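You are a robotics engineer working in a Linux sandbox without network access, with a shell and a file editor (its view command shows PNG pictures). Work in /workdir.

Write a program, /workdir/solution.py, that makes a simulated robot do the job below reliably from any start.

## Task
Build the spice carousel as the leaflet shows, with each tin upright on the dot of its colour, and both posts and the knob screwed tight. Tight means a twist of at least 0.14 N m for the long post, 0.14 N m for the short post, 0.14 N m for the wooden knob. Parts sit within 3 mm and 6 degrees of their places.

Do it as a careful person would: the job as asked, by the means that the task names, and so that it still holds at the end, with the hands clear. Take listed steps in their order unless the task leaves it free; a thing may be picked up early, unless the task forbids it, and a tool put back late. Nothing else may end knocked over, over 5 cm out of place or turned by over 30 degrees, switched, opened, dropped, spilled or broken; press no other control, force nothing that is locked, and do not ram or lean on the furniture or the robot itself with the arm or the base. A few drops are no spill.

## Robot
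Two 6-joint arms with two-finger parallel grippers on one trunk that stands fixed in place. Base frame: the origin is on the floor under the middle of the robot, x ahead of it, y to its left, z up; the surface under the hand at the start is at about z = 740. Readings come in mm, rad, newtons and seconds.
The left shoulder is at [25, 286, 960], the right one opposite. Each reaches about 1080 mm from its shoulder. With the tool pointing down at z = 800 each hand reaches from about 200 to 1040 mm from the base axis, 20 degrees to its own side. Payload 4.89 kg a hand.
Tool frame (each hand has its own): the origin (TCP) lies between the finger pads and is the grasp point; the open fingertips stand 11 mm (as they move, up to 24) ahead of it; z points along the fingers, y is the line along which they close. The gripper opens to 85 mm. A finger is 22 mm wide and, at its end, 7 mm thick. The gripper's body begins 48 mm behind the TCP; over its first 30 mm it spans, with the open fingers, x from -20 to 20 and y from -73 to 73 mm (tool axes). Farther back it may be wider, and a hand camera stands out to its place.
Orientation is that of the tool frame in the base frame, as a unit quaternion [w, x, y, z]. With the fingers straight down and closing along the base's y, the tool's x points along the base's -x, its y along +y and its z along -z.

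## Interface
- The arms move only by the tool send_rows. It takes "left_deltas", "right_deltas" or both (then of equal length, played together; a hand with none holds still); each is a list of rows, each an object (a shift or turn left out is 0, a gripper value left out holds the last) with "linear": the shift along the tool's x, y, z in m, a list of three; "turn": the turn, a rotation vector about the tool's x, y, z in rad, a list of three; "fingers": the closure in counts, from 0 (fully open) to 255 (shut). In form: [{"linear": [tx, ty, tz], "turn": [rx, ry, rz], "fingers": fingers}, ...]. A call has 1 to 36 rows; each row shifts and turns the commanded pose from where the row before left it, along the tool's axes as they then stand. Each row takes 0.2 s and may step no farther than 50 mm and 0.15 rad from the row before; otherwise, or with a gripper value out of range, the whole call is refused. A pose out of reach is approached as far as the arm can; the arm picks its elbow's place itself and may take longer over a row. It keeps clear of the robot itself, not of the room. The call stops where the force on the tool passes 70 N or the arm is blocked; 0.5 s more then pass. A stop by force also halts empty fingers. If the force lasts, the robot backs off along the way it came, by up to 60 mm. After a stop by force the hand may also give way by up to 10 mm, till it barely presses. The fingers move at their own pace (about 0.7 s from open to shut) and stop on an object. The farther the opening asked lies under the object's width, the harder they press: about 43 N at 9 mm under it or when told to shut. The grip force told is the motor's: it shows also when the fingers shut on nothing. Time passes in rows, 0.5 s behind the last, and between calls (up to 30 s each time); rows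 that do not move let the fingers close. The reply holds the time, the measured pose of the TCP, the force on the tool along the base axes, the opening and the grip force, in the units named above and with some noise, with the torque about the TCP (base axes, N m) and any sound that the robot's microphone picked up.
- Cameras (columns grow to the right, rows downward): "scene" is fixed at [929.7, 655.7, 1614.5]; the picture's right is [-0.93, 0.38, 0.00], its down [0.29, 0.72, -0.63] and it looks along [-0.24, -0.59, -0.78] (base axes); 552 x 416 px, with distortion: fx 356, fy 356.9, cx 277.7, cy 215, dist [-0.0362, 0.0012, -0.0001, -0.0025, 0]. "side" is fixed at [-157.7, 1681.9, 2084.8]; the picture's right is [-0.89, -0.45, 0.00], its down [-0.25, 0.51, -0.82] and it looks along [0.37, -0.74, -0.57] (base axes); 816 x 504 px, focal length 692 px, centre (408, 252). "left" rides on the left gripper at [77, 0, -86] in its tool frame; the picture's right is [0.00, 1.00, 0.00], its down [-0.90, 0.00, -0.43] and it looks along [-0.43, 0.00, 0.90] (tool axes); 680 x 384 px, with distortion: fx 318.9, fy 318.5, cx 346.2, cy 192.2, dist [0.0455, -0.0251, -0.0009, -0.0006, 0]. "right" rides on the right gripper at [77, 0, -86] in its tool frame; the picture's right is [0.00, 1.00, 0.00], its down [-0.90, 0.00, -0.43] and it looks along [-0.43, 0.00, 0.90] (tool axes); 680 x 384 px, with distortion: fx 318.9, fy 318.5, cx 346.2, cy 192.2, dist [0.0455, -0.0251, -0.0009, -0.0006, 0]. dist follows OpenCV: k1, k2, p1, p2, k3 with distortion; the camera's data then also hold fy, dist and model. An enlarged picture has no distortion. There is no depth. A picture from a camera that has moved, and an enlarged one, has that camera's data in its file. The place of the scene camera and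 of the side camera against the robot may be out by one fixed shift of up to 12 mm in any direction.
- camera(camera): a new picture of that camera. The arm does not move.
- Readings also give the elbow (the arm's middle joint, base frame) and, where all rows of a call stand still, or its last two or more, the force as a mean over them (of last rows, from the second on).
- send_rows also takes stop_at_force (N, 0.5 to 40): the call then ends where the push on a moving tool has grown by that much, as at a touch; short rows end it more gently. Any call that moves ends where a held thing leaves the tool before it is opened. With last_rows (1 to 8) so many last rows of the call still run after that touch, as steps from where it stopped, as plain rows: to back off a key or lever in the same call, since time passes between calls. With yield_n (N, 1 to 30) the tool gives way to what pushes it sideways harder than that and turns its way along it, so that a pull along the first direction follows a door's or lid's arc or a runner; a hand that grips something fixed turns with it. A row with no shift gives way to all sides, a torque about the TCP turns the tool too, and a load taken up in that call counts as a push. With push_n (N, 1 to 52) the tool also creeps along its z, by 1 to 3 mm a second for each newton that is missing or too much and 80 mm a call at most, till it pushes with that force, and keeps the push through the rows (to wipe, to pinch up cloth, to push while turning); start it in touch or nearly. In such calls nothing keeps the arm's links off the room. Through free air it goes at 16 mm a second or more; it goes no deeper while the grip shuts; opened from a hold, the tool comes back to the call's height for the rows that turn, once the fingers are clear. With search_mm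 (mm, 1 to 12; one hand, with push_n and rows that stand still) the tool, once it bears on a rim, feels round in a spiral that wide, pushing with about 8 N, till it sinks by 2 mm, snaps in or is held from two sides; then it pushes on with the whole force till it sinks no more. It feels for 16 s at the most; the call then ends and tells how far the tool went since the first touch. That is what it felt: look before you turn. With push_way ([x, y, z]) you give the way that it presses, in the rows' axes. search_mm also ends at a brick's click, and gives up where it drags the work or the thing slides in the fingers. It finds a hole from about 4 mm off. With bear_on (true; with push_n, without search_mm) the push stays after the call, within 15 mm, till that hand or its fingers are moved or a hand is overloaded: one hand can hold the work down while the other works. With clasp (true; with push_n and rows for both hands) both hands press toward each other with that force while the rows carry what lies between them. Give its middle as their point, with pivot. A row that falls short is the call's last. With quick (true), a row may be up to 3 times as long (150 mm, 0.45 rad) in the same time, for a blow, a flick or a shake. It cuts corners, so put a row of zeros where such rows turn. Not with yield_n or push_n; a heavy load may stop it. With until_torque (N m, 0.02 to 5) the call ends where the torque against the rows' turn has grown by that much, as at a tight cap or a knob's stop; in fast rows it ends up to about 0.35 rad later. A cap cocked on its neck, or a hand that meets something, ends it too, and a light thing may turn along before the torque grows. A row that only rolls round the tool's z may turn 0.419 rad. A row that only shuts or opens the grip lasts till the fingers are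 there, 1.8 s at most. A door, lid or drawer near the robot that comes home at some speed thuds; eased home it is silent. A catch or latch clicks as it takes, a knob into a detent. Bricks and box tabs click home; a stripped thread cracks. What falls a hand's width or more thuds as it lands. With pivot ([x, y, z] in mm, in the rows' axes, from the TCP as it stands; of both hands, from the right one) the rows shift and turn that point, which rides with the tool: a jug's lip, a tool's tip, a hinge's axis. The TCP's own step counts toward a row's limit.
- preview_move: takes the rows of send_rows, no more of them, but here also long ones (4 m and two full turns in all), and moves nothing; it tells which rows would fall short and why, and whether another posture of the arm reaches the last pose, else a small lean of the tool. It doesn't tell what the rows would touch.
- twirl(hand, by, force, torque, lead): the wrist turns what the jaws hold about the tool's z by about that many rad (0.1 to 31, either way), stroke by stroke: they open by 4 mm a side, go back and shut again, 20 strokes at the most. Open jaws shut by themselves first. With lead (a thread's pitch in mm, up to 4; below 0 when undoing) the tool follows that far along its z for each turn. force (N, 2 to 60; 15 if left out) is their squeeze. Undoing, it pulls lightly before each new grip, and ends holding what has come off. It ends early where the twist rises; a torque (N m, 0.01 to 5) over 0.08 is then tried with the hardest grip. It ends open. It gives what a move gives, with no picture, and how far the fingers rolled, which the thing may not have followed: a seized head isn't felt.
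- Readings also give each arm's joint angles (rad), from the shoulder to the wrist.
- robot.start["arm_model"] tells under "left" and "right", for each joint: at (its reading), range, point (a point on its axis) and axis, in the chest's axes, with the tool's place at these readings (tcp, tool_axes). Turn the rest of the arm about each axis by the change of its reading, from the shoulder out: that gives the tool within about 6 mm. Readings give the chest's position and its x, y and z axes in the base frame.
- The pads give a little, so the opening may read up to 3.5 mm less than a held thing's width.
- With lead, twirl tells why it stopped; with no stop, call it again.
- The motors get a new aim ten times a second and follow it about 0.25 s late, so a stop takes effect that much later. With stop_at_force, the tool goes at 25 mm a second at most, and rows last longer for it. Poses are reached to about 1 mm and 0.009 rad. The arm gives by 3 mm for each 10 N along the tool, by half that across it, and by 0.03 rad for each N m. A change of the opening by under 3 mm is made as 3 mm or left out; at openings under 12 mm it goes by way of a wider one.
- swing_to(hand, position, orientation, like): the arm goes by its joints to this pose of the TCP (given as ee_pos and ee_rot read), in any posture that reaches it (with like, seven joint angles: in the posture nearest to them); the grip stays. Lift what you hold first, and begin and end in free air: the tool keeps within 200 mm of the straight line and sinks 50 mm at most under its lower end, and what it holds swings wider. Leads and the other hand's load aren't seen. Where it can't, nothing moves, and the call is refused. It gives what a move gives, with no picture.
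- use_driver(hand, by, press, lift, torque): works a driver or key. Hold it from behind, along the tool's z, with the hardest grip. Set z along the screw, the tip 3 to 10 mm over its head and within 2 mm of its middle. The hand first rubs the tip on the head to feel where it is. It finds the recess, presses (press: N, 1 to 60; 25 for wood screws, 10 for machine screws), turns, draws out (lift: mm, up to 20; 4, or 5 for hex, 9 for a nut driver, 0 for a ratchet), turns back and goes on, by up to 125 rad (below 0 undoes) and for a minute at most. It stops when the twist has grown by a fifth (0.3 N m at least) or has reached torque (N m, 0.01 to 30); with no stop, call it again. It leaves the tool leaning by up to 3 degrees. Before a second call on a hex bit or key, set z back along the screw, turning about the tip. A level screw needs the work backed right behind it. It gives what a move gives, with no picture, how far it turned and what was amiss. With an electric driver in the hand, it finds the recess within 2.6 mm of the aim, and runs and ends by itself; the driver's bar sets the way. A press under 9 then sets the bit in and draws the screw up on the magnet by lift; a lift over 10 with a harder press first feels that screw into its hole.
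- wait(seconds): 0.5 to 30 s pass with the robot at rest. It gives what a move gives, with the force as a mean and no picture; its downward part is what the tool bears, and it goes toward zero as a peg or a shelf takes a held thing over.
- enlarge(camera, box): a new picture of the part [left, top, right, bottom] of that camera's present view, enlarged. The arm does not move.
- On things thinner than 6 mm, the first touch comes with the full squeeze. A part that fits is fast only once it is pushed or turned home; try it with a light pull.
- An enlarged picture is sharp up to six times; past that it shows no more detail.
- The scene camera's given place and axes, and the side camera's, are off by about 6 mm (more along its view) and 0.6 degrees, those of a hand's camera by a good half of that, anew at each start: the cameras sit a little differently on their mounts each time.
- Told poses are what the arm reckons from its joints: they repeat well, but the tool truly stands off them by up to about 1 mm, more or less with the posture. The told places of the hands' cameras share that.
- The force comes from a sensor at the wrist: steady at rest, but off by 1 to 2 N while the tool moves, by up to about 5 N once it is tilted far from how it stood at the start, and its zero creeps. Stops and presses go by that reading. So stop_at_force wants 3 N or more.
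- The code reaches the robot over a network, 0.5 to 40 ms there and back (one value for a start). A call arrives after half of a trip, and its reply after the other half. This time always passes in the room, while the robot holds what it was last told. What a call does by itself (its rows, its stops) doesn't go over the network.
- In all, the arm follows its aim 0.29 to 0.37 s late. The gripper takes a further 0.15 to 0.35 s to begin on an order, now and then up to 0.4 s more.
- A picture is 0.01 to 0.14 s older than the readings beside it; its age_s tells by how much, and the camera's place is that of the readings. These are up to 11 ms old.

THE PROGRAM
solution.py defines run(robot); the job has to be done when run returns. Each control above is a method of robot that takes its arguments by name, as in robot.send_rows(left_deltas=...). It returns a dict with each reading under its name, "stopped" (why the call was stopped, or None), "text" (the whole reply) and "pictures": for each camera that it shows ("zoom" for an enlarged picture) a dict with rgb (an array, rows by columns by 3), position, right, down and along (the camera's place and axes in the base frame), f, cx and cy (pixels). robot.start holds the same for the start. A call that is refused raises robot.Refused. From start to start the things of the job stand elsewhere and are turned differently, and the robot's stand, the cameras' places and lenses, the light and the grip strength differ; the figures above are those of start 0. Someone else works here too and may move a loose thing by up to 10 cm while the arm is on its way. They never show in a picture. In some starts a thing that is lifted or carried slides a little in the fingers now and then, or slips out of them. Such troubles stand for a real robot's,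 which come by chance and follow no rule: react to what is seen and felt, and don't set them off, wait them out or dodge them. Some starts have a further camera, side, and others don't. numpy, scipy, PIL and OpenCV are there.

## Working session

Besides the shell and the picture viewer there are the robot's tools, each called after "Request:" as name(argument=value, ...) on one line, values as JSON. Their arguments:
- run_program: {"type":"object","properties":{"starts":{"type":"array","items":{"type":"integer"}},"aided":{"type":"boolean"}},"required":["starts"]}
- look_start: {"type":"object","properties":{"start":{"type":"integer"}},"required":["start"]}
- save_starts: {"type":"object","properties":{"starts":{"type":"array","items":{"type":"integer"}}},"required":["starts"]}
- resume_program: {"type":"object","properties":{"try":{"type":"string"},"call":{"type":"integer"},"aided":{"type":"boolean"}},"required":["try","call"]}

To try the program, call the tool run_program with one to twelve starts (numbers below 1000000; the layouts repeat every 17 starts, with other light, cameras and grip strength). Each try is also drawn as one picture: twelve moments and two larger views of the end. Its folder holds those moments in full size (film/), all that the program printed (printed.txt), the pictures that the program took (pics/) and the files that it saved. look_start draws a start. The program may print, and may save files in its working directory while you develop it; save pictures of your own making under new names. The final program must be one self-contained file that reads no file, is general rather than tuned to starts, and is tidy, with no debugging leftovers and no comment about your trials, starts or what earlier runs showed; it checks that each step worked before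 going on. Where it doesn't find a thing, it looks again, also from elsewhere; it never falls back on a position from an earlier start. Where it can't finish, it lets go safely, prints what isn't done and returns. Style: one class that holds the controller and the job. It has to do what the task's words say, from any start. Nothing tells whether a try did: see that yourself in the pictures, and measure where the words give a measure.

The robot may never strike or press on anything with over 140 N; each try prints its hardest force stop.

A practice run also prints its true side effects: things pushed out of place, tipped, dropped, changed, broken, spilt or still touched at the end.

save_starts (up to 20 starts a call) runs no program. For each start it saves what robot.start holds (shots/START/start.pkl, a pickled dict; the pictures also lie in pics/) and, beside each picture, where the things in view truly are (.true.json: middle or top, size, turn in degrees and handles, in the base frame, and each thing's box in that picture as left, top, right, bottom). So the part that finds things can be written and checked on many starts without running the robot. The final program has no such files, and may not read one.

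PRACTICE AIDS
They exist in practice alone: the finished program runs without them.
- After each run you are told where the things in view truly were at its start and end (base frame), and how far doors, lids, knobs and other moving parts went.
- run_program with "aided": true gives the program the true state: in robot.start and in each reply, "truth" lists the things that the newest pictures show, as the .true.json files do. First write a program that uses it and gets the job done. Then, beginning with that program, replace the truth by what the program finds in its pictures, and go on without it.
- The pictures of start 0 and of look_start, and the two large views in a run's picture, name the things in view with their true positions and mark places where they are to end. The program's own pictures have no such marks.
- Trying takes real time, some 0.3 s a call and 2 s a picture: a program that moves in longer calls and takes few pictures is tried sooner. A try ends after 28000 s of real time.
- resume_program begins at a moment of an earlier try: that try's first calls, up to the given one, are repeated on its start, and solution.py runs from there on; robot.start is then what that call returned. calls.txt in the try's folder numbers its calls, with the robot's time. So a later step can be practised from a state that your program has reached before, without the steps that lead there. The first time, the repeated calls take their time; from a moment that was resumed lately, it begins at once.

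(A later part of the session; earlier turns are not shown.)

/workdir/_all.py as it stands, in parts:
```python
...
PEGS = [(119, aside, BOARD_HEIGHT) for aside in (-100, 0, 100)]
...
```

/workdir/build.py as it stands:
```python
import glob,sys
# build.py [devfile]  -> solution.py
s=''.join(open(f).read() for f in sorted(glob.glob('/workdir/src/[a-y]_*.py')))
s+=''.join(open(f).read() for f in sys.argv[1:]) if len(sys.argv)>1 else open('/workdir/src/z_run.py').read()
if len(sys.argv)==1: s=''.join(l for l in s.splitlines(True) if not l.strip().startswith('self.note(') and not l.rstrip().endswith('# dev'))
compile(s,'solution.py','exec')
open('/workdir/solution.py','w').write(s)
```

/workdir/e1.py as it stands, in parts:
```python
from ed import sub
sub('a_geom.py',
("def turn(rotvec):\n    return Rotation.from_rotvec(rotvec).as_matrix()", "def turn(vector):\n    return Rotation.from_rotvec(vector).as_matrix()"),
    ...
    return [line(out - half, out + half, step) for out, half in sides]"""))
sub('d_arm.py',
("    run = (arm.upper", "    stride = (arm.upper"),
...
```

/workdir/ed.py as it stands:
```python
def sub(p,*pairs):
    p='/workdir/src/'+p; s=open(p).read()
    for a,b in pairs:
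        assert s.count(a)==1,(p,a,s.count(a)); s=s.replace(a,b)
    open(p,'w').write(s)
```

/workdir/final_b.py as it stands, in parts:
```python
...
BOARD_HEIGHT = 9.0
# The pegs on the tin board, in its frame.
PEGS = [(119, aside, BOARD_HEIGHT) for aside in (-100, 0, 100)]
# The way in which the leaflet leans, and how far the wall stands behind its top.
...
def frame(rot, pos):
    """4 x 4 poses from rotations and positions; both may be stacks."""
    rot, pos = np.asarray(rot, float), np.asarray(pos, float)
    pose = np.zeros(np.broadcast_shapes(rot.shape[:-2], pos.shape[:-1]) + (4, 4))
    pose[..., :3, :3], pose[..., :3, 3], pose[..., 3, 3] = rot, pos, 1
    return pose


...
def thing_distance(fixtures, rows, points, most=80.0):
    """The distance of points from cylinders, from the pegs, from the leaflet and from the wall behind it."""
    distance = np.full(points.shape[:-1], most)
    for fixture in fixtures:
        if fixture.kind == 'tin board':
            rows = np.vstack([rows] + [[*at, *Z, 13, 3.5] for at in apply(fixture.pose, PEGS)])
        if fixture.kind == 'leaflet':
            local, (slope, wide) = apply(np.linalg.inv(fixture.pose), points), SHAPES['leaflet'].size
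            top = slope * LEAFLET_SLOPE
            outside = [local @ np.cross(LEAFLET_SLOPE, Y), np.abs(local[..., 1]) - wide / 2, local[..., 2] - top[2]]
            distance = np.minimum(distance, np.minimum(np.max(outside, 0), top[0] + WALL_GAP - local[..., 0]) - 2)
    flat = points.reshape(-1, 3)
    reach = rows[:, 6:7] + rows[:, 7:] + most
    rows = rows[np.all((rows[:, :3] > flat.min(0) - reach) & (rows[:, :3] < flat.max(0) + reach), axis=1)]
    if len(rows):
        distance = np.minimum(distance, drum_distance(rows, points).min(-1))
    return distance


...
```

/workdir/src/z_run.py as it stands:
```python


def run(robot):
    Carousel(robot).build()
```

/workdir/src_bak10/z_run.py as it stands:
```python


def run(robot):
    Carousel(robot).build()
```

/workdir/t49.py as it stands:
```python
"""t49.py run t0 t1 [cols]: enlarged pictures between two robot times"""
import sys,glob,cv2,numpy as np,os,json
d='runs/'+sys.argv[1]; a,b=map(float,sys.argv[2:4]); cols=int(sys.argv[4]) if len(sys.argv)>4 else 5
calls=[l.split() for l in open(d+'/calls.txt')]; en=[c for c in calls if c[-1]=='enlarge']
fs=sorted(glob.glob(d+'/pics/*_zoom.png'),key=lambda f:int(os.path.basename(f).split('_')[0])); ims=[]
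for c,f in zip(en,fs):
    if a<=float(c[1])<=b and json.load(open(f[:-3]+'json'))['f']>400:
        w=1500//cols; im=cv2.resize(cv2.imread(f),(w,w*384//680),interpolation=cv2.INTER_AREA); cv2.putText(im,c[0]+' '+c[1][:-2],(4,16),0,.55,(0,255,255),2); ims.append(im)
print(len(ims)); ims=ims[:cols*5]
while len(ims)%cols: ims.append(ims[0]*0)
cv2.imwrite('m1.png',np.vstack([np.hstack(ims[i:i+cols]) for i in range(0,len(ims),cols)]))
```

View /workdir/m1.png

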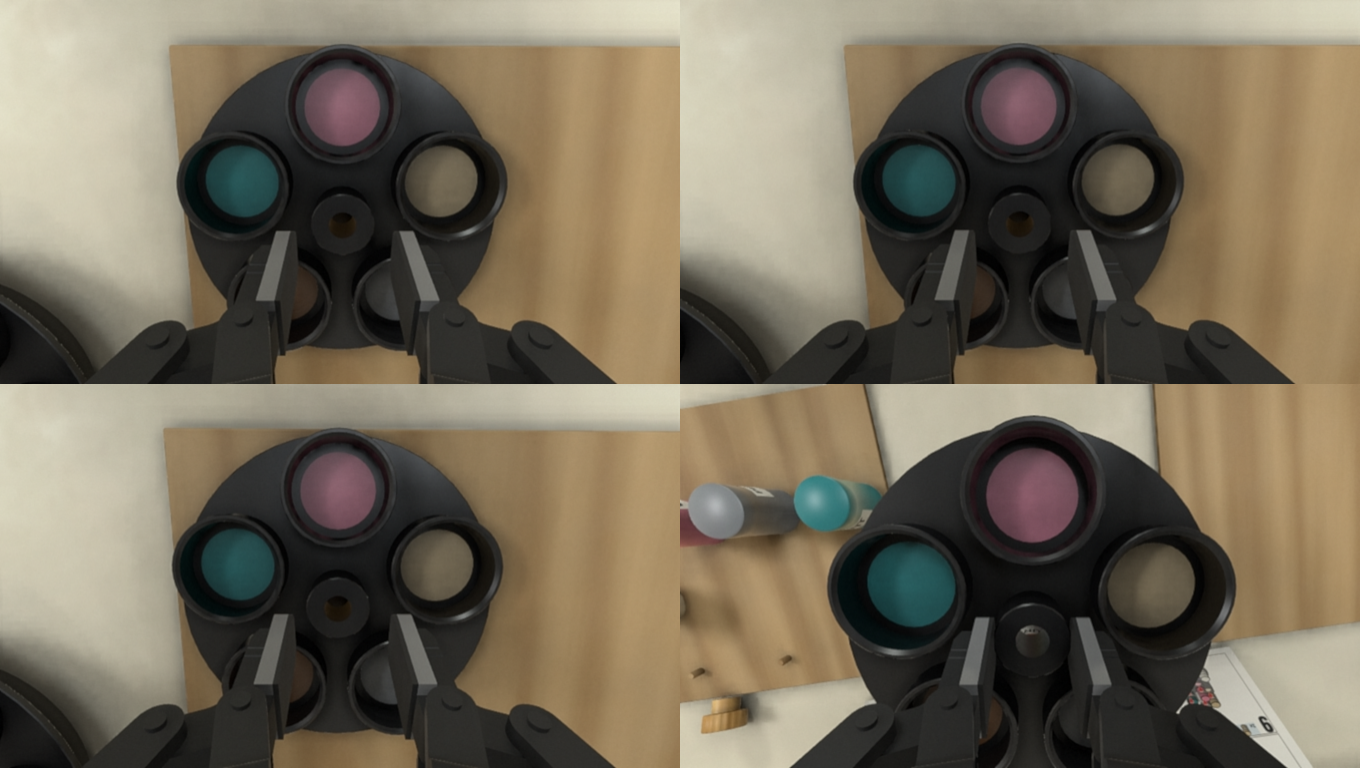

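```bash
cd /workdir
cat > solution.py <<'E'
import numpy as np
from scipy.spatial.transform import Rotation
def run(robot):
    now=robot.start
    q=now['left_ee_rot']; R=Rotation.from_quat([*q[1:],q[0]]).as_matrix(); home=np.array(now['left_ee_pos'])
    print('home',home,'z axis',R[:,2].round(3),'w',now['left_width'])
    def go(p,step=5,**o):
        nonlocal now
        d=np.array(p)-now['left_ee_pos']; n=int(np.linalg.norm(d)/step)+1
        now=robot.send_rows(left_deltas=[{'linear':(R.T@d/n/1000).tolist()}]*n+[{},{}],**o)
    def fing(w):
        nonlocal now
        now=robot.send_rows(left_deltas=[{'fingers':int(round(255*(1-w/85)))},{},{}])
    for dz in (0,0,-1,-2,1,2,-3):
        p=home+[0,0,dz]; go(p,2,stop_at_force=6); go(p,2)
        f0=now['left_ft_force']; z=now['left_ee_pos'][2]-home[2]
        fing(19); a=(now['left_width'],now['left_grip_force'],now['left_ft_force'])
        go(p+[0,0,25],5,stop_at_force=25)
        print(dz,'z %.1f'%z,f0,'closed',a,'lifted %.1f'%(now['left_ee_pos'][2]-p[2]),now['left_width'],now['left_ft_force'],(now['stopped'] or '')[:80])
        if now['left_width']>24: go(p,2,stop_at_force=5); fing(36)
        else: go(p+[0,0,25]); fing(36)
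E
```

```text
(no output)
```

Request:
resume_program(try="040_start205", call=575)

```text
start 205: the program ran to its end; ended at 1194 s after 42 calls; force stops 0; side effects: none; picture: runs/041_start205/film.png
truly, at the start (base frame, mm): carousel foot middle [769.0, 199.0, 775.0], turned -152.0 degrees; bearing ring middle [797.0, 389.0, 755.0], turned 85.0 degrees; red spice tin middle [495.0, -97.0, 775.0], turned -46.0 degrees; yellow spice tin middle [608.0, 31.0, 784.0], turned -90.0 degrees; green spice tin middle [756.0, 31.0, 784.0], turned -90.0 degrees; blue spice tin middle [470.0, -189.0, 775.0], turned 176.0 degrees; orange spice tin middle [756.0, -117.0, 784.0], turned -90.0 degrees; purple spice tin middle [756.0, -43.0, 784.0], turned -90.0 degrees; white spice tin middle [684.0, -290.0, 762.0], turned -175.0 degrees; large carrier middle [786.0, 578.0, 762.0], turned -90.0 degrees; bearing ring middle [507.0, 534.0, 746.0], turned -169.0 degrees; pink spice tin middle [682.0, -117.0, 784.0], turned -90.0 degrees; teal spice tin middle [689.0, 43.0, 784.0], turned 100.0 degrees; brown spice tin middle [500.0, -15.0, 775.0], turned 24.0 degrees; grey spice tin middle [682.0, -43.0, 784.0], turned -90.0 degrees; beige spice tin middle [756.0, -191.0, 784.0], turned -90.0 degrees
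truly, at the end (base frame, mm): carousel foot middle [769.0, 199.0, 775.0], turned -152.0 degrees; bearing ring middle [769.0, 199.0, 764.0], turned 66.0 degrees; red spice tin middle [705.0, 238.0, 809.0], turned -101.0 degrees; yellow spice tin middle [699.0, 173.0, 809.0], turned -81.0 degrees; green spice tin middle [744.0, 127.0, 809.0], turned -45.0 degrees; blue spice tin middle [810.0, 134.0, 809.0], turned 125.0 degrees; orange spice tin middle [845.0, 191.0, 809.0], turned -91.0 degrees; purple spice tin middle [823.0, 253.0, 809.0], turned -45.0 degrees; white spice tin middle [761.0, 274.0, 809.0], turned -29.0 degrees; large carrier middle [769.0, 199.0, 783.0], turned -122.0 degrees; bearing ring middle [769.0, 199.0, 886.0], turned 156.0 degrees; pink spice tin middle [682.0, -117.0, 784.0], turned -90.0 degrees; teal spice tin middle [689.0, 43.0, 784.0], turned 100.0 degrees; brown spice tin middle [500.0, -15.0, 775.0], turned 24.0 degrees; grey spice tin middle [682.0, -43.0, 784.0], turned -90.0 degrees; beige spice tin middle [756.0, -191.0, 784.0], turned -90.0 degrees
home [655.8 432.3 791.7] z axis [-0.262 -0.002 -0.965] w 36.4
0 z 0.0 [-0.4, 0.4, 1.6] closed (29.9, 35.0, [-0.7, 0.5, 2.0]) lifted 25.0 19.4 [-0.4, 1.6, 0.8] stopped in row 7 (left hand): the held thing left the tool; the commanded pose i
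0 z -0.2 [-1.0, 1.6, 1.6] closed (29.9, 34.8, [-1.4, 1.2, 3.3]) lifted 25.5 19.4 [-0.8, 1.0, 0.8] stopped in row 8 (left hand): the held thing left the tool; the commanded pose i
-1 z -0.4 [-0.6, 0.9, 1.2] closed (29.9, 34.4, [0.1, 0.7, 1.0]) lifted 24.6 29.9 [-0.4, 0.9, -1.4] 
-2 z -1.6 [-0.9, 0.8, 0.7] closed (29.9, 36.1, [-1.2, 1.1, 1.4]) lifted 24.5 29.9 [-0.8, 1.0, -0.2] 
1 z 1.7 [-1.1, 1.3, 0.6] closed (29.9, 34.5, [-1.1, 1.2, 0.8]) lifted 25.0 29.9 [-0.8, 1.6, -0.6] 
2 z 2.7 [-0.6, 1.6, 1.2] closed (29.9, 35.4, [-1.0, 1.2, 1.6]) lifted 24.4 29.9 [-0.6, 1.6, -0.8] 
-3 z -3.2 [-0.3, 0.9, 1.2] closed (29.9, 35.6, [-0.3, 0.9, 1.1]) lifted 25.0 29.9 [-0.6, 0.9, -0.2]
```

```bash
cd /workdir && python - <<'E'
from ed import sub
sub('a_geom.py',("# The pegs on the tin board, in its frame.\nPEGS = [(119, aside, BOARD_HEIGHT) for aside in (-100, 0, 100)]","# The pegs on the tin board, in its frame.\nPEGS = [(115.5, aside, BOARD_HEIGHT) for aside in (-100, 0, 100)]"))
sub('d_arm.py',("[[*at, *Z, 13, 3.5] for at","[[*at, *Z, 13, 4.5] for at"))
E
python build.py && python lint.py; diff solution.py final_b.py; cp solution.py final_c.py; rm -rf src_bak11; cp -r src src_bak11
```

```text
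shadow .Carousel.tour aside
shadow .Carousel.find_lid aside
shadow .Carousel.layings aside
81c81
< PEGS = [(115.5, aside, BOARD_HEIGHT) for aside in (-100, 0, 100)]
---
> PEGS = [(119, aside, BOARD_HEIGHT) for aside in (-100, 0, 100)]
961c961
<             rows = np.vstack([rows] + [[*at, *Z, 13, 4.5] for at in apply(fixture.pose, PEGS)])
---
>             rows = np.vstack([rows] + [[*at, *Z, 13, 3.5] for at in apply(fixture.pose, PEGS)])
```

Request:
run_program(starts=[225,220,221,209,210,211], aided=false)

```text
start 225: the program ran to its end; ended at 2782 s after 1262 calls; force stops 0; side effects: none; picture: runs/042_start225/film.png
truly, at the start (base frame, mm): carousel foot middle [628.0, 160.0, 775.0], turned -53.0 degrees; bearing ring middle [710.0, 361.0, 755.0], turned 180.0 degrees; red spice tin middle [303.0, -190.0, 775.0], turned 166.0 degrees; yellow spice tin middle [508.0, -19.0, 784.0], turned -90.0 degrees; green spice tin middle [656.0, -19.0, 784.0], turned -90.0 degrees; blue spice tin middle [500.0, -107.0, 784.0], turned -133.0 degrees; orange spice tin middle [585.0, -247.0, 784.0], turned -177.0 degrees; purple spice tin middle [726.0, -207.0, 784.0], turned -35.0 degrees; white spice tin middle [765.0, -275.0, 784.0], turned 91.0 degrees; large carrier middle [686.0, 528.0, 762.0], turned -90.0 degrees; bearing ring middle [331.0, 367.0, 746.0], turned -70.0 degrees; pink spice tin middle [582.0, -167.0, 784.0], turned -90.0 degrees; teal spice tin middle [582.0, -19.0, 784.0], turned -90.0 degrees; brown spice tin middle [508.0, -180.0, 784.0], turned 165.0 degrees; grey spice tin middle [831.0, -95.0, 762.0], turned 90.0 degrees; beige spice tin middle [656.0, -241.0, 784.0], turned -90.0 degrees
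truly, at the end (base frame, mm): carousel foot middle [628.0, 160.0, 775.0], turned -54.0 degrees; bearing ring middle [627.0, 160.0, 764.0], turned 161.0 degrees; red spice tin middle [564.0, 201.0, 809.0], turned -149.0 degrees; yellow spice tin middle [558.0, 134.0, 809.0], turned -72.0 degrees; green spice tin middle [604.0, 90.0, 809.0], turned -37.0 degrees; blue spice tin middle [668.0, 96.0, 809.0], turned 172.0 degrees; orange spice tin middle [703.0, 153.0, 809.0], turned 175.0 degrees; purple spice tin middle [679.0, 214.0, 809.0], turned 31.0 degrees; white spice tin middle [618.0, 235.0, 809.0], turned 162.0 degrees; large carrier middle [627.0, 160.0, 783.0], turned -122.0 degrees; bearing ring middle [628.0, 160.0, 886.0], turned -97.0 degrees; pink spice tin middle [574.0, 169.0, 931.0], turned -63.0 degrees; teal spice tin middle [603.0, 111.0, 931.0], turned -27.0 degrees; brown spice tin middle [666.0, 120.0, 931.0], turned 119.0 degrees; grey spice tin middle [677.0, 185.0, 931.0], turned -23.0 degrees; beige spice tin middle [619.0, 215.0, 931.0], turned 35.0 degrees
The long post is tight at 0.24 N m.
Setback with the purple tin: the purple tin is not where it was seen.
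The short post is tight at 0.21 N m.
The knob is tight at 0.21 N m.
The carousel is built, and both posts and the knob are tight.

start 220: the program ran to its end; ended at 951 s after 473 calls; force stops 0; side effects: none; picture: runs/042_start220/film.png
truly, at the start (base frame, mm): carousel foot middle [595.0, 50.0, 775.0], turned 52.0 degrees; bearing ring middle [788.0, 45.0, 746.0], turned 97.0 degrees; red spice tin middle [378.0, -274.0, 775.0], turned -149.0 degrees; yellow spice tin middle [531.0, -116.0, 784.0], turned 92.0 degrees; green spice tin middle [706.0, -119.0, 784.0], turned -90.0 degrees; blue spice tin middle [346.0, -162.0, 775.0], turned 39.0 degrees; orange spice tin middle [551.0, -448.0, 762.0], turned 177.0 degrees; purple spice tin middle [706.0, -193.0, 784.0], turned -90.0 degrees; white spice tin middle [806.0, -439.0, 762.0], turned -176.0 degrees; large carrier middle [819.0, 452.0, 762.0], turned -167.0 degrees; bearing ring middle [614.0, 485.0, 755.0], turned 170.0 degrees; pink spice tin middle [632.0, -267.0, 784.0], turned -90.0 degrees; teal spice tin middle [632.0, -119.0, 784.0], turned -90.0 degrees; brown spice tin middle [558.0, -292.0, 784.0], turned 13.0 degrees; grey spice tin middle [632.0, -193.0, 784.0], turned -90.0 degrees; beige spice tin middle [628.0, -438.0, 762.0], turned 178.0 degrees
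truly, at the end (base frame, mm): carousel foot middle [594.0, 51.0, 775.0], turned 52.0 degrees; bearing ring middle [594.0, 51.0, 764.0], turned 76.0 degrees; red spice tin middle [378.0, -274.0, 775.0], turned -149.0 degrees; yellow spice tin middle [531.0, -116.0, 784.0], turned 92.0 degrees; green spice tin middle [706.0, -119.0, 784.0], turned -90.0 degrees; blue spice tin middle [346.0, -162.0, 775.0], turned 39.0 degrees; orange spice tin middle [551.0, -448.0, 762.0], turned 177.0 degrees; purple spice tin middle [706.0, -193.0, 784.0], turned -90.0 degrees; white spice tin middle [806.0, -439.0, 762.0], turned -176.0 degrees; large carrier middle [819.0, 452.0, 762.0], turned -167.0 degrees; bearing ring middle [595.0, 50.0, 776.0], turned 138.0 degrees; pink spice tin middle [632.0, -267.0, 784.0], turned -90.0 degrees; teal spice tin middle [632.0, -119.0, 784.0], turned -90.0 degrees; brown spice tin middle [558.0, -292.0, 784.0], turned 13.0 degrees; grey spice tin middle [632.0, -193.0, 784.0], turned -90.0 degrees; beige spice tin middle [628.0, -438.0, 762.0], turned 178.0 degrees
Setback with the ring: the ring found nothing to rest on.
Setback with the ring: the ring has been moved.
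Setback with the ring: the ring is not where it was seen.
Setback with the ring: the ring has been moved.
Setback with the ring: the ring does not go home.
Setback with the ring: there is no free spot for the ring.
Setback with the ring: there is no free spot for the ring.
Stopped: there is no free spot for the ring. Not done: ring, large carrier, long post, white tin, purple tin, orange tin, blue tin, green tin, yellow tin, red tin, ring, small carrier, short post, beige tin, grey tin, brown tin, teal tin, pink tin, knob

start 221: the program ran to its end; ended at 2574 s after 1202 calls; force stops 0; side effects: none; picture: runs/042_start221/film.png
truly, at the start (base frame, mm): carousel foot middle [690.0, 4.0, 775.0], turned -131.0 degrees; bearing ring middle [870.0, 39.0, 746.0], turned -153.0 degrees; red spice tin middle [549.0, -250.0, 775.0], turned 27.0 degrees; yellow spice tin middle [658.0, -169.0, 784.0], turned -90.0 degrees; green spice tin middle [796.0, -167.0, 784.0], turned 110.0 degrees; blue spice tin middle [555.0, -354.0, 775.0], turned 165.0 degrees; orange spice tin middle [874.0, -240.0, 784.0], turned 128.0 degrees; purple spice tin middle [816.0, -330.0, 784.0], turned 7.0 degrees; white spice tin middle [657.0, -456.0, 779.0], turned -56.0 degrees; large carrier middle [924.0, 365.0, 762.0], turned -86.0 degrees; bearing ring middle [554.0, 415.0, 746.0], turned 172.0 degrees; pink spice tin middle [732.0, -317.0, 784.0], turned -90.0 degrees; teal spice tin middle [732.0, -169.0, 784.0], turned -90.0 degrees; brown spice tin middle [644.0, -275.0, 784.0], turned 91.0 degrees; grey spice tin middle [732.0, -243.0, 784.0], turned -90.0 degrees; beige spice tin middle [751.0, -414.0, 784.0], turned 129.0 degrees
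truly, at the end (base frame, mm): carousel foot middle [690.0, 4.0, 775.0], turned -132.0 degrees; bearing ring middle [690.0, 4.0, 764.0], turned -162.0 degrees; red spice tin middle [625.0, 44.0, 809.0], turned 118.0 degrees; yellow spice tin middle [621.0, -22.0, 809.0], turned -135.0 degrees; green spice tin middle [667.0, -67.0, 809.0], turned 128.0 degrees; blue spice tin middle [731.0, -58.0, 809.0], turned -110.0 degrees; orange spice tin middle [766.0, -3.0, 809.0], turned 92.0 degrees; purple spice tin middle [742.0, 59.0, 809.0], turned 17.0 degrees; white spice tin middle [681.0, 79.0, 809.0], turned 88.0 degrees; large carrier middle [690.0, 4.0, 783.0], turned -121.0 degrees; bearing ring middle [690.0, 4.0, 886.0], turned 123.0 degrees; pink spice tin middle [640.0, 25.0, 931.0], turned -117.0 degrees; teal spice tin middle [655.0, -37.0, 931.0], turned -73.0 degrees; brown spice tin middle [718.0, -42.0, 931.0], turned -171.0 degrees; grey spice tin middle [743.0, 17.0, 931.0], turned -151.0 degrees; beige spice tin middle [695.0, 61.0, 931.0], turned -134.0 degrees
The long post is tight at 0.20 N m.
Setback with the short post: the short post is not where it was seen.
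The short post is tight at 0.20 N m.
Setback with the beige tin: the right hand did not arrive: stopped in row 5 (right hand): the held thing left the tool; the commanded pose is now the measured one.
The knob is tight at 0.21 N m.
The carousel is built, and both posts and the knob are tight.

start 209: the program ran to its end; ended at 2295 s after 1034 calls; force stops 0; side effects: none; picture: runs/042_start209/film.png
truly, at the start (base frame, mm): carousel foot middle [757.0, 42.0, 775.0], turned 10.0 degrees; bearing ring middle [850.0, 256.0, 755.0], turned -150.0 degrees; red spice tin middle [549.0, -230.0, 775.0], turned -50.0 degrees; yellow spice tin middle [658.0, -119.0, 784.0], turned -90.0 degrees; green spice tin middle [806.0, -119.0, 784.0], turned -90.0 degrees; blue spice tin middle [658.0, -267.0, 784.0], turned -90.0 degrees; orange spice tin middle [738.0, -294.0, 784.0], turned -10.0 degrees; purple spice tin middle [810.0, -234.0, 784.0], turned 164.0 degrees; white spice tin middle [738.0, -436.0, 762.0], turned 176.0 degrees; large carrier middle [910.0, 459.0, 762.0], turned 3.0 degrees; bearing ring middle [614.0, 494.0, 755.0], turned 86.0 degrees; pink spice tin middle [899.0, -446.0, 762.0], turned 169.0 degrees; teal spice tin middle [729.0, -96.0, 784.0], turned -168.0 degrees; brown spice tin middle [540.0, -359.0, 775.0], turned 136.0 degrees; grey spice tin middle [732.0, -193.0, 784.0], turned -90.0 degrees; beige spice tin middle [822.0, -335.0, 784.0], turned -161.0 degrees
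truly, at the end (base frame, mm): carousel foot middle [757.0, 41.0, 775.0], turned 10.0 degrees; bearing ring middle [757.0, 41.0, 764.0], turned -169.0 degrees; red spice tin middle [716.0, -22.0, 809.0], turned -78.0 degrees; yellow spice tin middle [780.0, -29.0, 809.0], turned -46.0 degrees; green spice tin middle [828.0, 14.0, 809.0], turned -171.0 degrees; blue spice tin middle [822.0, 80.0, 809.0], turned -91.0 degrees; orange spice tin middle [767.0, 117.0, 809.0], turned 35.0 degrees; purple spice tin middle [705.0, 96.0, 809.0], turned -106.0 degrees; white spice tin middle [683.0, 35.0, 809.0], turned -57.0 degrees; large carrier middle [757.0, 41.0, 783.0], turned -34.0 degrees; bearing ring middle [757.0, 41.0, 886.0], turned 48.0 degrees; pink spice tin middle [810.0, 22.0, 931.0], turned 62.0 degrees; teal spice tin middle [791.0, 85.0, 931.0], turned 145.0 degrees; brown spice tin middle [726.0, 88.0, 931.0], turned -117.0 degrees; grey spice tin middle [705.0, 27.0, 931.0], turned -108.0 degrees; beige spice tin middle [755.0, -13.0, 931.0], turned -89.0 degrees
The long post is tight at 0.20 N m.
The short post is tight at 0.20 N m.
The knob is tight at 0.21 N m.
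The carousel is built, and both posts and the knob are tight.

start 210: the program ran to its end; ended at 2332 s after 1028 calls; force stops 0; side effects: none; picture: runs/042_start210/film.png
truly, at the start (base frame, mm): carousel foot middle [723.0, 24.0, 775.0], turned -15.0 degrees; bearing ring middle [788.0, 205.0, 755.0], turned -90.0 degrees; red spice tin middle [566.0, -272.0, 784.0], turned 5.0 degrees; yellow spice tin middle [558.0, -169.0, 784.0], turned -90.0 degrees; green spice tin middle [706.0, -169.0, 784.0], turned -90.0 degrees; blue spice tin middle [451.0, -194.0, 775.0], turned -18.0 degrees; orange spice tin middle [706.0, -317.0, 784.0], turned -90.0 degrees; purple spice tin middle [727.0, -248.0, 784.0], turned -48.0 degrees; white spice tin middle [609.0, -426.0, 784.0], turned -104.0 degrees; large carrier middle [736.0, 378.0, 762.0], turned -90.0 degrees; bearing ring middle [534.0, 412.0, 755.0], turned 3.0 degrees; pink spice tin middle [632.0, -317.0, 784.0], turned -90.0 degrees; teal spice tin middle [632.0, -169.0, 784.0], turned -90.0 degrees; brown spice tin middle [539.0, -412.0, 784.0], turned 136.0 degrees; grey spice tin middle [632.0, -243.0, 784.0], turned -90.0 degrees; beige spice tin middle [700.0, -492.0, 762.0], turned -2.0 degrees
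truly, at the end (base frame, mm): carousel foot middle [723.0, 24.0, 775.0], turned -15.0 degrees; bearing ring middle [723.0, 25.0, 764.0], turned -99.0 degrees; red spice tin middle [659.0, 64.0, 809.0], turned 41.0 degrees; yellow spice tin middle [654.0, -2.0, 809.0], turned -118.0 degrees; green spice tin middle [701.0, -46.0, 809.0], turned -73.0 degrees; blue spice tin middle [765.0, -38.0, 809.0], turned 53.0 degrees; orange spice tin middle [799.0, 18.0, 809.0], turned -136.0 degrees; purple spice tin middle [774.0, 79.0, 809.0], turned -102.0 degrees; white spice tin middle [713.0, 99.0, 809.0], turned -32.0 degrees; large carrier middle [723.0, 24.0, 783.0], turned -121.0 degrees; bearing ring middle [723.0, 24.0, 886.0], turned -35.0 degrees; pink spice tin middle [692.0, 70.0, 931.0], turned 36.0 degrees; teal spice tin middle [671.0, 9.0, 931.0], turned -108.0 degrees; brown spice tin middle [722.0, -30.0, 931.0], turned -144.0 degrees; grey spice tin middle [775.0, 6.0, 931.0], turned 172.0 degrees; beige spice tin middle [758.0, 68.0, 931.0], turned -145.0 degrees
The long post is tight at 0.22 N m.
The short post is tight at 0.20 N m.
The knob is tight at 0.20 N m.
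The carousel is built, and both posts and the knob are tight.

start 211: the program ran to its end; ended at 2560 s after 1137 calls; force stops 0; side effects: none; picture: runs/042_start211/film.png
truly, at the start (base frame, mm): carousel foot middle [740.0, 118.0, 775.0], turned 111.0 degrees; bearing ring middle [854.0, 297.0, 755.0], turned 95.0 degrees; red spice tin middle [468.0, -134.0, 775.0], turned -38.0 degrees; yellow spice tin middle [658.0, -69.0, 784.0], turned -90.0 degrees; green spice tin middle [806.0, -69.0, 784.0], turned -90.0 degrees; blue spice tin middle [566.0, -108.0, 775.0], turned 54.0 degrees; orange spice tin middle [806.0, -217.0, 784.0], turned -90.0 degrees; purple spice tin middle [726.0, -247.0, 784.0], turned -94.0 degrees; white spice tin middle [775.0, -390.0, 762.0], turned 5.0 degrees; large carrier middle [926.0, 475.0, 762.0], turned 94.0 degrees; bearing ring middle [616.0, 542.0, 755.0], turned 108.0 degrees; pink spice tin middle [670.0, -394.0, 762.0], turned 180.0 degrees; teal spice tin middle [732.0, -69.0, 784.0], turned -90.0 degrees; brown spice tin middle [528.0, -238.0, 775.0], turned -130.0 degrees; grey spice tin middle [732.0, -143.0, 784.0], turned -90.0 degrees; beige spice tin middle [862.0, -301.0, 784.0], turned 80.0 degrees
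truly, at the end (base frame, mm): carousel foot middle [740.0, 118.0, 775.0], turned 111.0 degrees; bearing ring middle [740.0, 118.0, 764.0], turned 76.0 degrees; red spice tin middle [804.0, 76.0, 809.0], turned -101.0 degrees; yellow spice tin middle [812.0, 142.0, 809.0], turned -81.0 degrees; green spice tin middle [766.0, 189.0, 809.0], turned -73.0 degrees; blue spice tin middle [700.0, 183.0, 809.0], turned 114.0 degrees; orange spice tin middle [666.0, 126.0, 809.0], turned -147.0 degrees; purple spice tin middle [688.0, 65.0, 809.0], turned -88.0 degrees; white spice tin middle [748.0, 44.0, 809.0], turned 151.0 degrees; large carrier middle [740.0, 118.0, 783.0], turned 57.0 degrees; bearing ring middle [740.0, 118.0, 886.0], turned 67.0 degrees; pink spice tin middle [796.0, 109.0, 931.0], turned -110.0 degrees; teal spice tin middle [766.0, 168.0, 931.0], turned 27.0 degrees; brown spice tin middle [702.0, 156.0, 931.0], turned -148.0 degrees; grey spice tin middle [692.0, 94.0, 931.0], turned -144.0 degrees; beige spice tin middle [748.0, 65.0, 931.0], turned 161.0 degrees
The long post is tight at 0.21 N m.
The short post is tight at 0.20 N m.
The knob is tight at 0.21 N m.
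The carousel is built, and both posts and the knob are tight.
```

```bash
cd /workdir; awk '$2>120 && $2<215' runs/042_start220/calls.txt | tr '\n' ';' | sed 's/ s / /g'; python t49.py 042_start220 100 700 5
```

```text
74 121.6 send_rows;75 121.6 preview_move;76 126.4 send_rows;77 132.6 preview_move;78 136.6 send_rows;79 136.6 enlarge;80 136.6 preview_move;81 142.1 send_rows;82 142.1 enlarge;83 142.3 preview_move;84 145.9 send_rows;85 145.9 enlarge;86 146.0 enlarge;87 146.1 preview_move;88 151.5 send_rows;89 151.5 enlarge;90 151.6 enlarge;91 159.4 send_rows;92 159.4 preview_move;93 165.2 send_rows;94 165.2 enlarge;95 169.1 send_rows;96 170.3 send_rows;97 171.5 send_rows;98 172.7 send_rows;99 174.5 send_rows;100 177.5 send_rows;101 177.6 preview_move;102 182.0 send_rows;103 182.0 enlarge;104 182.2 enlarge;105 184.3 send_rows;106 185.5 send_rows;107 186.7 send_rows;108 187.9 send_rows;109 191.0 send_rows;110 195.4 send_rows;111 195.4 preview_move;112 201.0 send_rows;113 203.2 send_rows;114 203.2 preview_move;115 208.4 send_rows;116 208.4 enlarge;117 208.5 preview_move;118 211.1 send_rows;119 211.1 enlarge;120 211.2 preview_move;18
```

View /workdir/m1.png

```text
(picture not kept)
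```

```bash
cd /workdir && python t49.py 042_start220 780 960 4; tail -62 runs/042_start220/calls.txt | tr '\n' ';' | sed 's/ s / /g'; cat devruns/r8.py; cat devruns/r3.py; cat build.py
cat > solution.py <<'E'
import numpy as np
from scipy.spatial.transform import Rotation
def run(robot):
    now=robot.start
    print(now['text'][:900])
E
```

```text
9
412 802.1 send_rows;413 802.1 enlarge;414 802.2 preview_move;415 807.6 send_rows;416 807.6 enlarge;417 807.9 preview_move;418 812.1 send_rows;419 812.1 enlarge;420 812.2 enlarge;421 812.3 preview_move;422 817.7 send_rows;423 817.7 enlarge;424 817.8 enlarge;425 825.0 send_rows;426 825.0 preview_move;427 830.9 send_rows;428 830.9 enlarge;429 834.7 send_rows;430 835.9 send_rows;431 837.1 send_rows;432 838.4 send_rows;433 840.2 send_rows;434 843.2 send_rows;435 843.2 preview_move;436 849.0 send_rows;437 849.0 enlarge;438 849.2 enlarge;439 851.3 send_rows;440 852.5 send_rows;441 853.7 send_rows;442 854.9 send_rows;443 860.3 send_rows;444 862.6 send_rows;445 864.2 send_rows;446 881.0 send_rows;447 882.4 send_rows;448 884.0 send_rows;449 890.0 send_rows;450 891.4 send_rows;451 893.0 send_rows;452 902.5 send_rows;453 903.8 send_rows;454 905.4 send_rows;455 909.8 send_rows;456 911.2 send_rows;457 915.6 send_rows;458 915.7 enlarge;459 920.6 send_rows;460 920.6 enlarge;461 925.6 send_rows;462 925.6 enlarge;463 932.5 send_rows;464 935.5 send_rows;465 937.0 send_rows;466 941.1 send_rows;467 941.1 preview_move;468 946.7 send_rows;469 948.3 send_rows;470 948.3 preview_move;471 949.5 send_rows;472 949.5 preview_move;473 950.7 send_rows;class Stress(Dev):
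    def check_tins(self, hand):
        if self.todo[0][0] != 'ring' or self.cheated > 1: super().check_tins(hand)
        if self.todo[0][0] == 'small carrier': self.cheated += 1
    def reopen(self, part):
        self.cheated += 2; self.say('REOPEN', part.name); super().reopen(part)
    def do_step(self, step):
        if step[0] != 'red' or self.cheated: return super().do_step(step)
        part = self.bring('red', [p for p in self.built if p.kind == 'large carrier'][0], 4)
        part.step = step; self.built.append(part); self.todo.remove(step); self.cheated = 1
    def fit_part(self, mate, height):
        hand, part = self.load.hand, self.load.part
        if part.name != 'red' or self.cheated: return super().fit_part(mate, height)
        seat = seat_of('red', mate, height); tool, opening = self.carry_over(seat, 31)
        out = unit((seat - mate.pose)[:3, 3] * [1, 1, 0]); by = self.rng.choice([-13, 9, 14, 24]) * out
        self.glide(hand, shifted(tool, 31 * Z + by), 4); self.say('TOPPLE', by); self.let_go(opening + 4, 40)
        part.pose, part.mate, part.seen_by, part.sure = seat, mate, hand, True
    def travel(self, hand, goal):
        load = self.load
        if load and load.part.kind != 'tin' and self.todo[0] not in self.dropped:
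            self.dropped.add(self.todo[0])
            if self.rng.random() < 0.65:
                way = self.route(hand, goal)[:34]; k = int(self.rng.integers(0, min(len(way), 20))); way = way[:k + 4]
                rows = self.rows(hand, way); rows[hand + '_deltas'][k]['fingers'] = 0; rows[hand + '_deltas'] += [{}, {}]
                self.call('send_rows', **rows)
                self.say('DROP', load.part.name, 'at', way[k, :3, 3], 'row', k, 'lean %.0f' % np.degrees(angle(way[k, :3, 2], -Z)))
                raise Trouble('dropped on purpose')
        return super().travel(hand, goal)
def run(robot):
    c = Stress(Counter(robot)); t = time.time(); c.dropped = set(); c.cheated = 0
    c.rng = np.random.default_rng(int(abs(robot.start['left_ee_pos'][0]) * 10 + robot.start['pictures']['left']['rgb'].sum() % 1000))
    try: c.build()
    except Exception: c.say(traceback.format_exc()[-600:])
    c.say('done', len(c.built), time.time() - t, time.process_time())
def run(robot):
    c = Dev(Counter(robot)); t = time.time()
    try: c.build()
    except Exception: c.say(traceback.format_exc())
    c.say('done', len(c.built), time.time() - t, time.process_time())
import glob,sys
# build.py [devfile]  -> solution.py
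s=''.join(open(f).read() for f in sorted(glob.glob('/workdir/src/[a-y]_*.py')))
s+=''.join(open(f).read() for f in sys.argv[1:]) if len(sys.argv)>1 else open('/workdir/src/z_run.py').read()
if len(sys.argv)==1: s=''.join(l for l in s.splitlines(True) if not l.strip().startswith('self.note(') and not l.rstrip().endswith('# dev'))
compile(s,'solution.py','exec')
open('/workdir/solution.py','w').write(s)
```

View /workdir/m1.png

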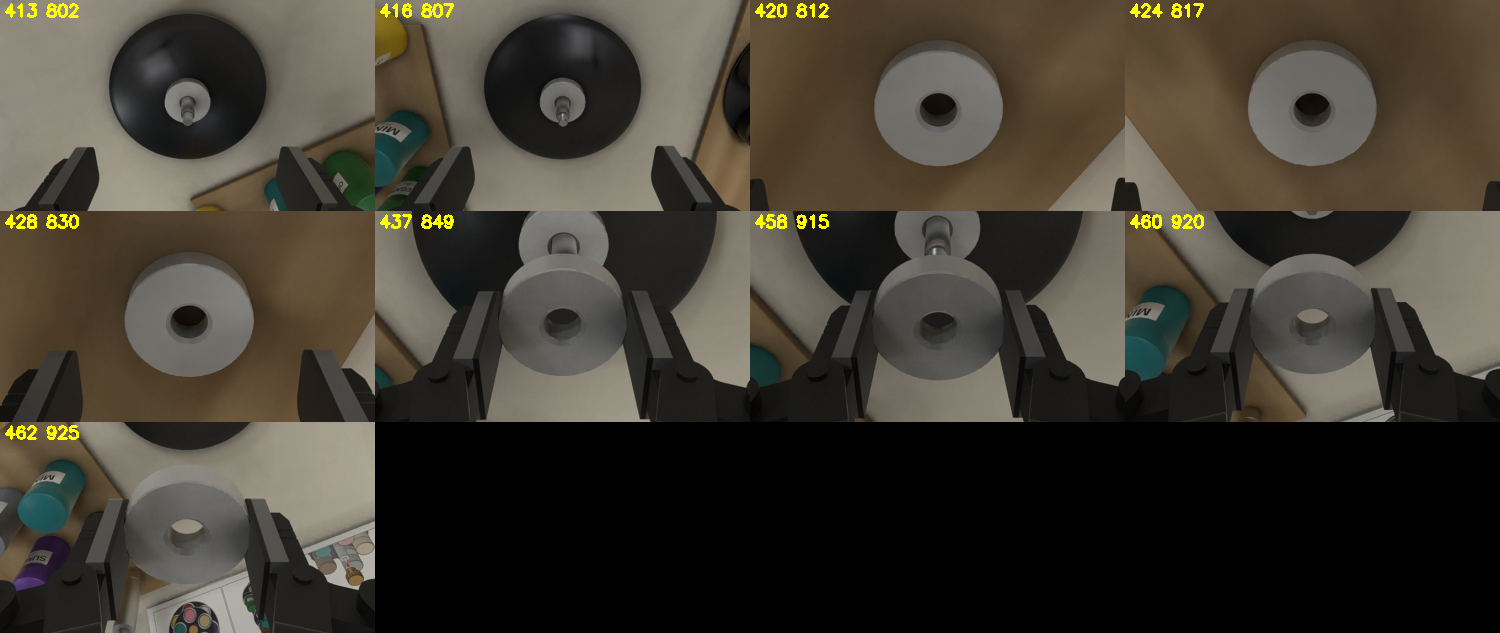

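Request:
resume_program(try="042_start220", call=109)

```text
start 220: the program ran to its end; ended at 191 s after 0 calls; force stops 0; side effects: none; picture: runs/043_start220/film.png
truly, at the start (base frame, mm): carousel foot middle [595.0, 50.0, 775.0], turned 52.0 degrees; bearing ring middle [788.0, 45.0, 746.0], turned 97.0 degrees; red spice tin middle [378.0, -274.0, 775.0], turned -149.0 degrees; yellow spice tin middle [531.0, -116.0, 784.0], turned 92.0 degrees; green spice tin middle [706.0, -119.0, 784.0], turned -90.0 degrees; blue spice tin middle [346.0, -162.0, 775.0], turned 39.0 degrees; orange spice tin middle [551.0, -448.0, 762.0], turned 177.0 degrees; purple spice tin middle [706.0, -193.0, 784.0], turned -90.0 degrees; white spice tin middle [806.0, -439.0, 762.0], turned -176.0 degrees; large carrier middle [819.0, 452.0, 762.0], turned -167.0 degrees; bearing ring middle [614.0, 485.0, 755.0], turned 170.0 degrees; pink spice tin middle [632.0, -267.0, 784.0], turned -90.0 degrees; teal spice tin middle [632.0, -119.0, 784.0], turned -90.0 degrees; brown spice tin middle [558.0, -292.0, 784.0], turned 13.0 degrees; grey spice tin middle [632.0, -193.0, 784.0], turned -90.0 degrees; beige spice tin middle [628.0, -438.0, 762.0], turned 178.0 degrees
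truly, at the end (base frame, mm): carousel foot middle [595.0, 50.0, 775.0], turned 52.0 degrees; bearing ring middle [595.0, 50.0, 764.0], turned 74.0 degrees; red spice tin middle [378.0, -274.0, 775.0], turned -149.0 degrees; yellow spice tin middle [531.0, -116.0, 784.0], turned 92.0 degrees; green spice tin middle [706.0, -119.0, 784.0], turned -90.0 degrees; blue spice tin middle [346.0, -162.0, 775.0], turned 39.0 degrees; orange spice tin middle [551.0, -448.0, 762.0], turned 177.0 degrees; purple spice tin middle [706.0, -193.0, 784.0], turned -90.0 degrees; white spice tin middle [806.0, -439.0, 762.0], turned -176.0 degrees; large carrier middle [819.0, 452.0, 762.0], turned -167.0 degrees; bearing ring middle [614.0, 485.0, 755.0], turned 170.0 degrees; pink spice tin middle [632.0, -267.0, 784.0], turned -90.0 degrees; teal spice tin middle [632.0, -119.0, 784.0], turned -90.0 degrees; brown spice tin middle [558.0, -292.0, 784.0], turned 13.0 degrees; grey spice tin middle [632.0, -193.0, 784.0], turned -90.0 degrees; beige spice tin middle [628.0, -438.0, 762.0], turned 178.0 degrees
t: 191.0
left_ee_pos: [595.5, 50.1, 821.4]
left_ee_rot: [0.019, 0.239, 0.971, -0.003]
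left_ft_force: [0.1, -0.2, -0.2]
left_torque: [0.02, 0.02, 0.01]
left_width: 33.2
left_grip_force: 0.1
left_joint angles: [0.398, 0.576, 0.0, 1.709, 2.325, 1.573, -0.084]
left_elbow: [271.0, 324.0, 1315.8]
right_ee_pos: [433.8, -443.3, 1191.1]
right_ee_rot: [0.197, -0.569, 0.786, 0.142]
right_ft_force: [-1.3, 0.1, -0.5]
right_torque: [0.0, -0.19, -0.1]
right_width: 85.2
right_grip_force: 0.0
right_joint angles: [-0.75, -0.353, 0.0, 1.751, 1.18, 1.127, -2.053]
right_elbow: [-43.1, -314.9, 1359.2]
left joints allow a turn about the tool's z of: [2.967, -3.142]
chest position: [0.1, -0.2, 960.1]
chest axes: [[1.0, 0.0, 0.0], [0.0, 1.0, 0.0], [0.0, 0.0, 1.0]]
stopped in row 14 (left hand): the held thing left the tool; the commanded pose is now the measured one
```

```bash
cd /workdir && ls src && grep -n "self.note(\|# dev" src/*.py | cut -c1-170 && sed -n '/^class Carousel/,/def reaches/p' src/*.py && cat ed.py
```

```text
a_geom.py
b_vision.py
c_detect.py
d_arm.py
m_move.py
n_see.py
o_plan.py
p_job.py
z_run.py
src/n_see.py:150:            self.note('found', kind=kind, found=found)
src/n_see.py:182:        self.note('seated', scores=[(tin.name[:3], round(agreement([tin], views, self.parts, 1.2), 2), self.shown(tin, views)) for tin in group])
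src/n_see.py:251:        self.note('inspect', part=part, best=best, near=near, whole=whole, others=others)
src/n_see.py:275:                self.note('label', part=copy, views=views, side=side)
src/n_see.py:276:        self.note('lid', name=tin.name, side=side)
src/p_job.py:21:        self.note('hover', part=part, views=[view])
src/p_job.py:34:        self.note('closed', hand=hand)
src/p_job.py:65:        self.note('load', part=part, tries=[tries[0], best], views=[view], tool=tool)
src/p_job.py:97:        self.note('down', hand=hand, tool=tool)
src/p_job.py:109:        self.note('mate', part=mate, before=before, score=score, views=[view])
src/p_job.py:122:            self.note('insert', hand=hand, tool=tool)
src/p_job.py:131:                self.note('search', hand=hand, tool=tool)
src/p_job.py:141:            self.note('twirl', rolled=self.now['fingers rolled'], why=self.now['stopped'], f=self.now[hand + '_ft_force'])
src/p_job.py:186:            self.note('twists', t=np.round(felt, 2)[:, 3], force=np.linalg.norm(np.array(felt)[:, :3], axis=1).max().round(1))
src/p_job.py:203:        before = mate.pose  # dev
src/p_job.py:206:        self.note('mate', part=mate, before=before, score=score, views=near)
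src/p_job.py:218:        before = part.pose  # dev
src/p_job.py:221:        self.note('verify', part=part, before=before, score=score, seat=seat, views=near)
src/p_job.py:239:                self.note('tins', part=carrier, views=views)
src/p_job.py:269:            self.note('plan', part=move.part, move=move)
src/p_job.py:328:                self.note('trouble', why=why)
class Carousel:
    """The controller and the job."""

    def __init__(self, robot):
        self.robot, self.now = robot, dict(robot.start)
        chest = np.array(self.now['chest position'])
        self.arms = {hand: arm_geometry(self.now['arm_model'][hand], chest) for hand in HANDS}
        self.mounts = {hand: np.zeros(6) for hand in HANDS}
        self.offsets = {hand: np.eye(4) for hand in HANDS}
        self.lenses = {hand: make_view(self.now['pictures'][hand], self.tool(hand), 85, self.mounts[hand])
                       for hand in HANDS}
        self.level = 740.0
        self.fixtures, self.parts, self.built, self.failures = [], [], [], []
        self.todo, self.unread, self.warned = list(STEPS), set(), set()
        self.tours = self.setbacks = 0
        self.load = None
        self.busy = None

    # Moving

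    def call(self, control, **arguments):
        try:
            self.now.update(getattr(self.robot, control)(**arguments))
        except self.robot.Refused as refusal:
            raise Trouble(f'the robot refused a call: {refusal}') from refusal
        return self.now

    def tool(self, hand):
        """The pose of the point between the fingers."""
        w, *xyz = self.now[hand + '_ee_rot']
        return frame(Rotation.from_quat([*xyz, w]).as_matrix(), self.now[hand + '_ee_pos']) @ self.offsets[hand]

    def width(self, hand):
        return self.now[hand + '_width']

    def rows(self, hand, poses):
        """The argument that takes a tool from where it is through these poses."""
        told = np.concatenate([[self.tool(hand)], poses]) @ np.linalg.inv(self.offsets[hand])
        return {hand + '_deltas': [{'linear': (step[:3, 3] / 1000).tolist(), 'turn': rotvec(step[:3, :3]).tolist()}
                                   for step in np.linalg.inv(told[:-1]) @ told[1:]]}

    def send(self, hand, poses, still=0, **options):
        """Plays tool poses as rows and tells why that was stopped, if it was."""
        poses = np.concatenate([poses, np.repeat(poses[-1:], still, axis=0)])
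        for chunk in np.array_split(poses, (len(poses) - 1) // 36 + 1):
            if self.call('send_rows', **self.rows(hand, chunk), **options)['stopped']:
                return self.now['stopped']

    def reaches(self, hand, poses):
def sub(p,*pairs):
    p='/workdir/src/'+p; s=open(p).read()
    for a,b in pairs:
        assert s.count(a)==1,(p,a,s.count(a)); s=s.replace(a,b)
    open(p,'w').write(s)
```

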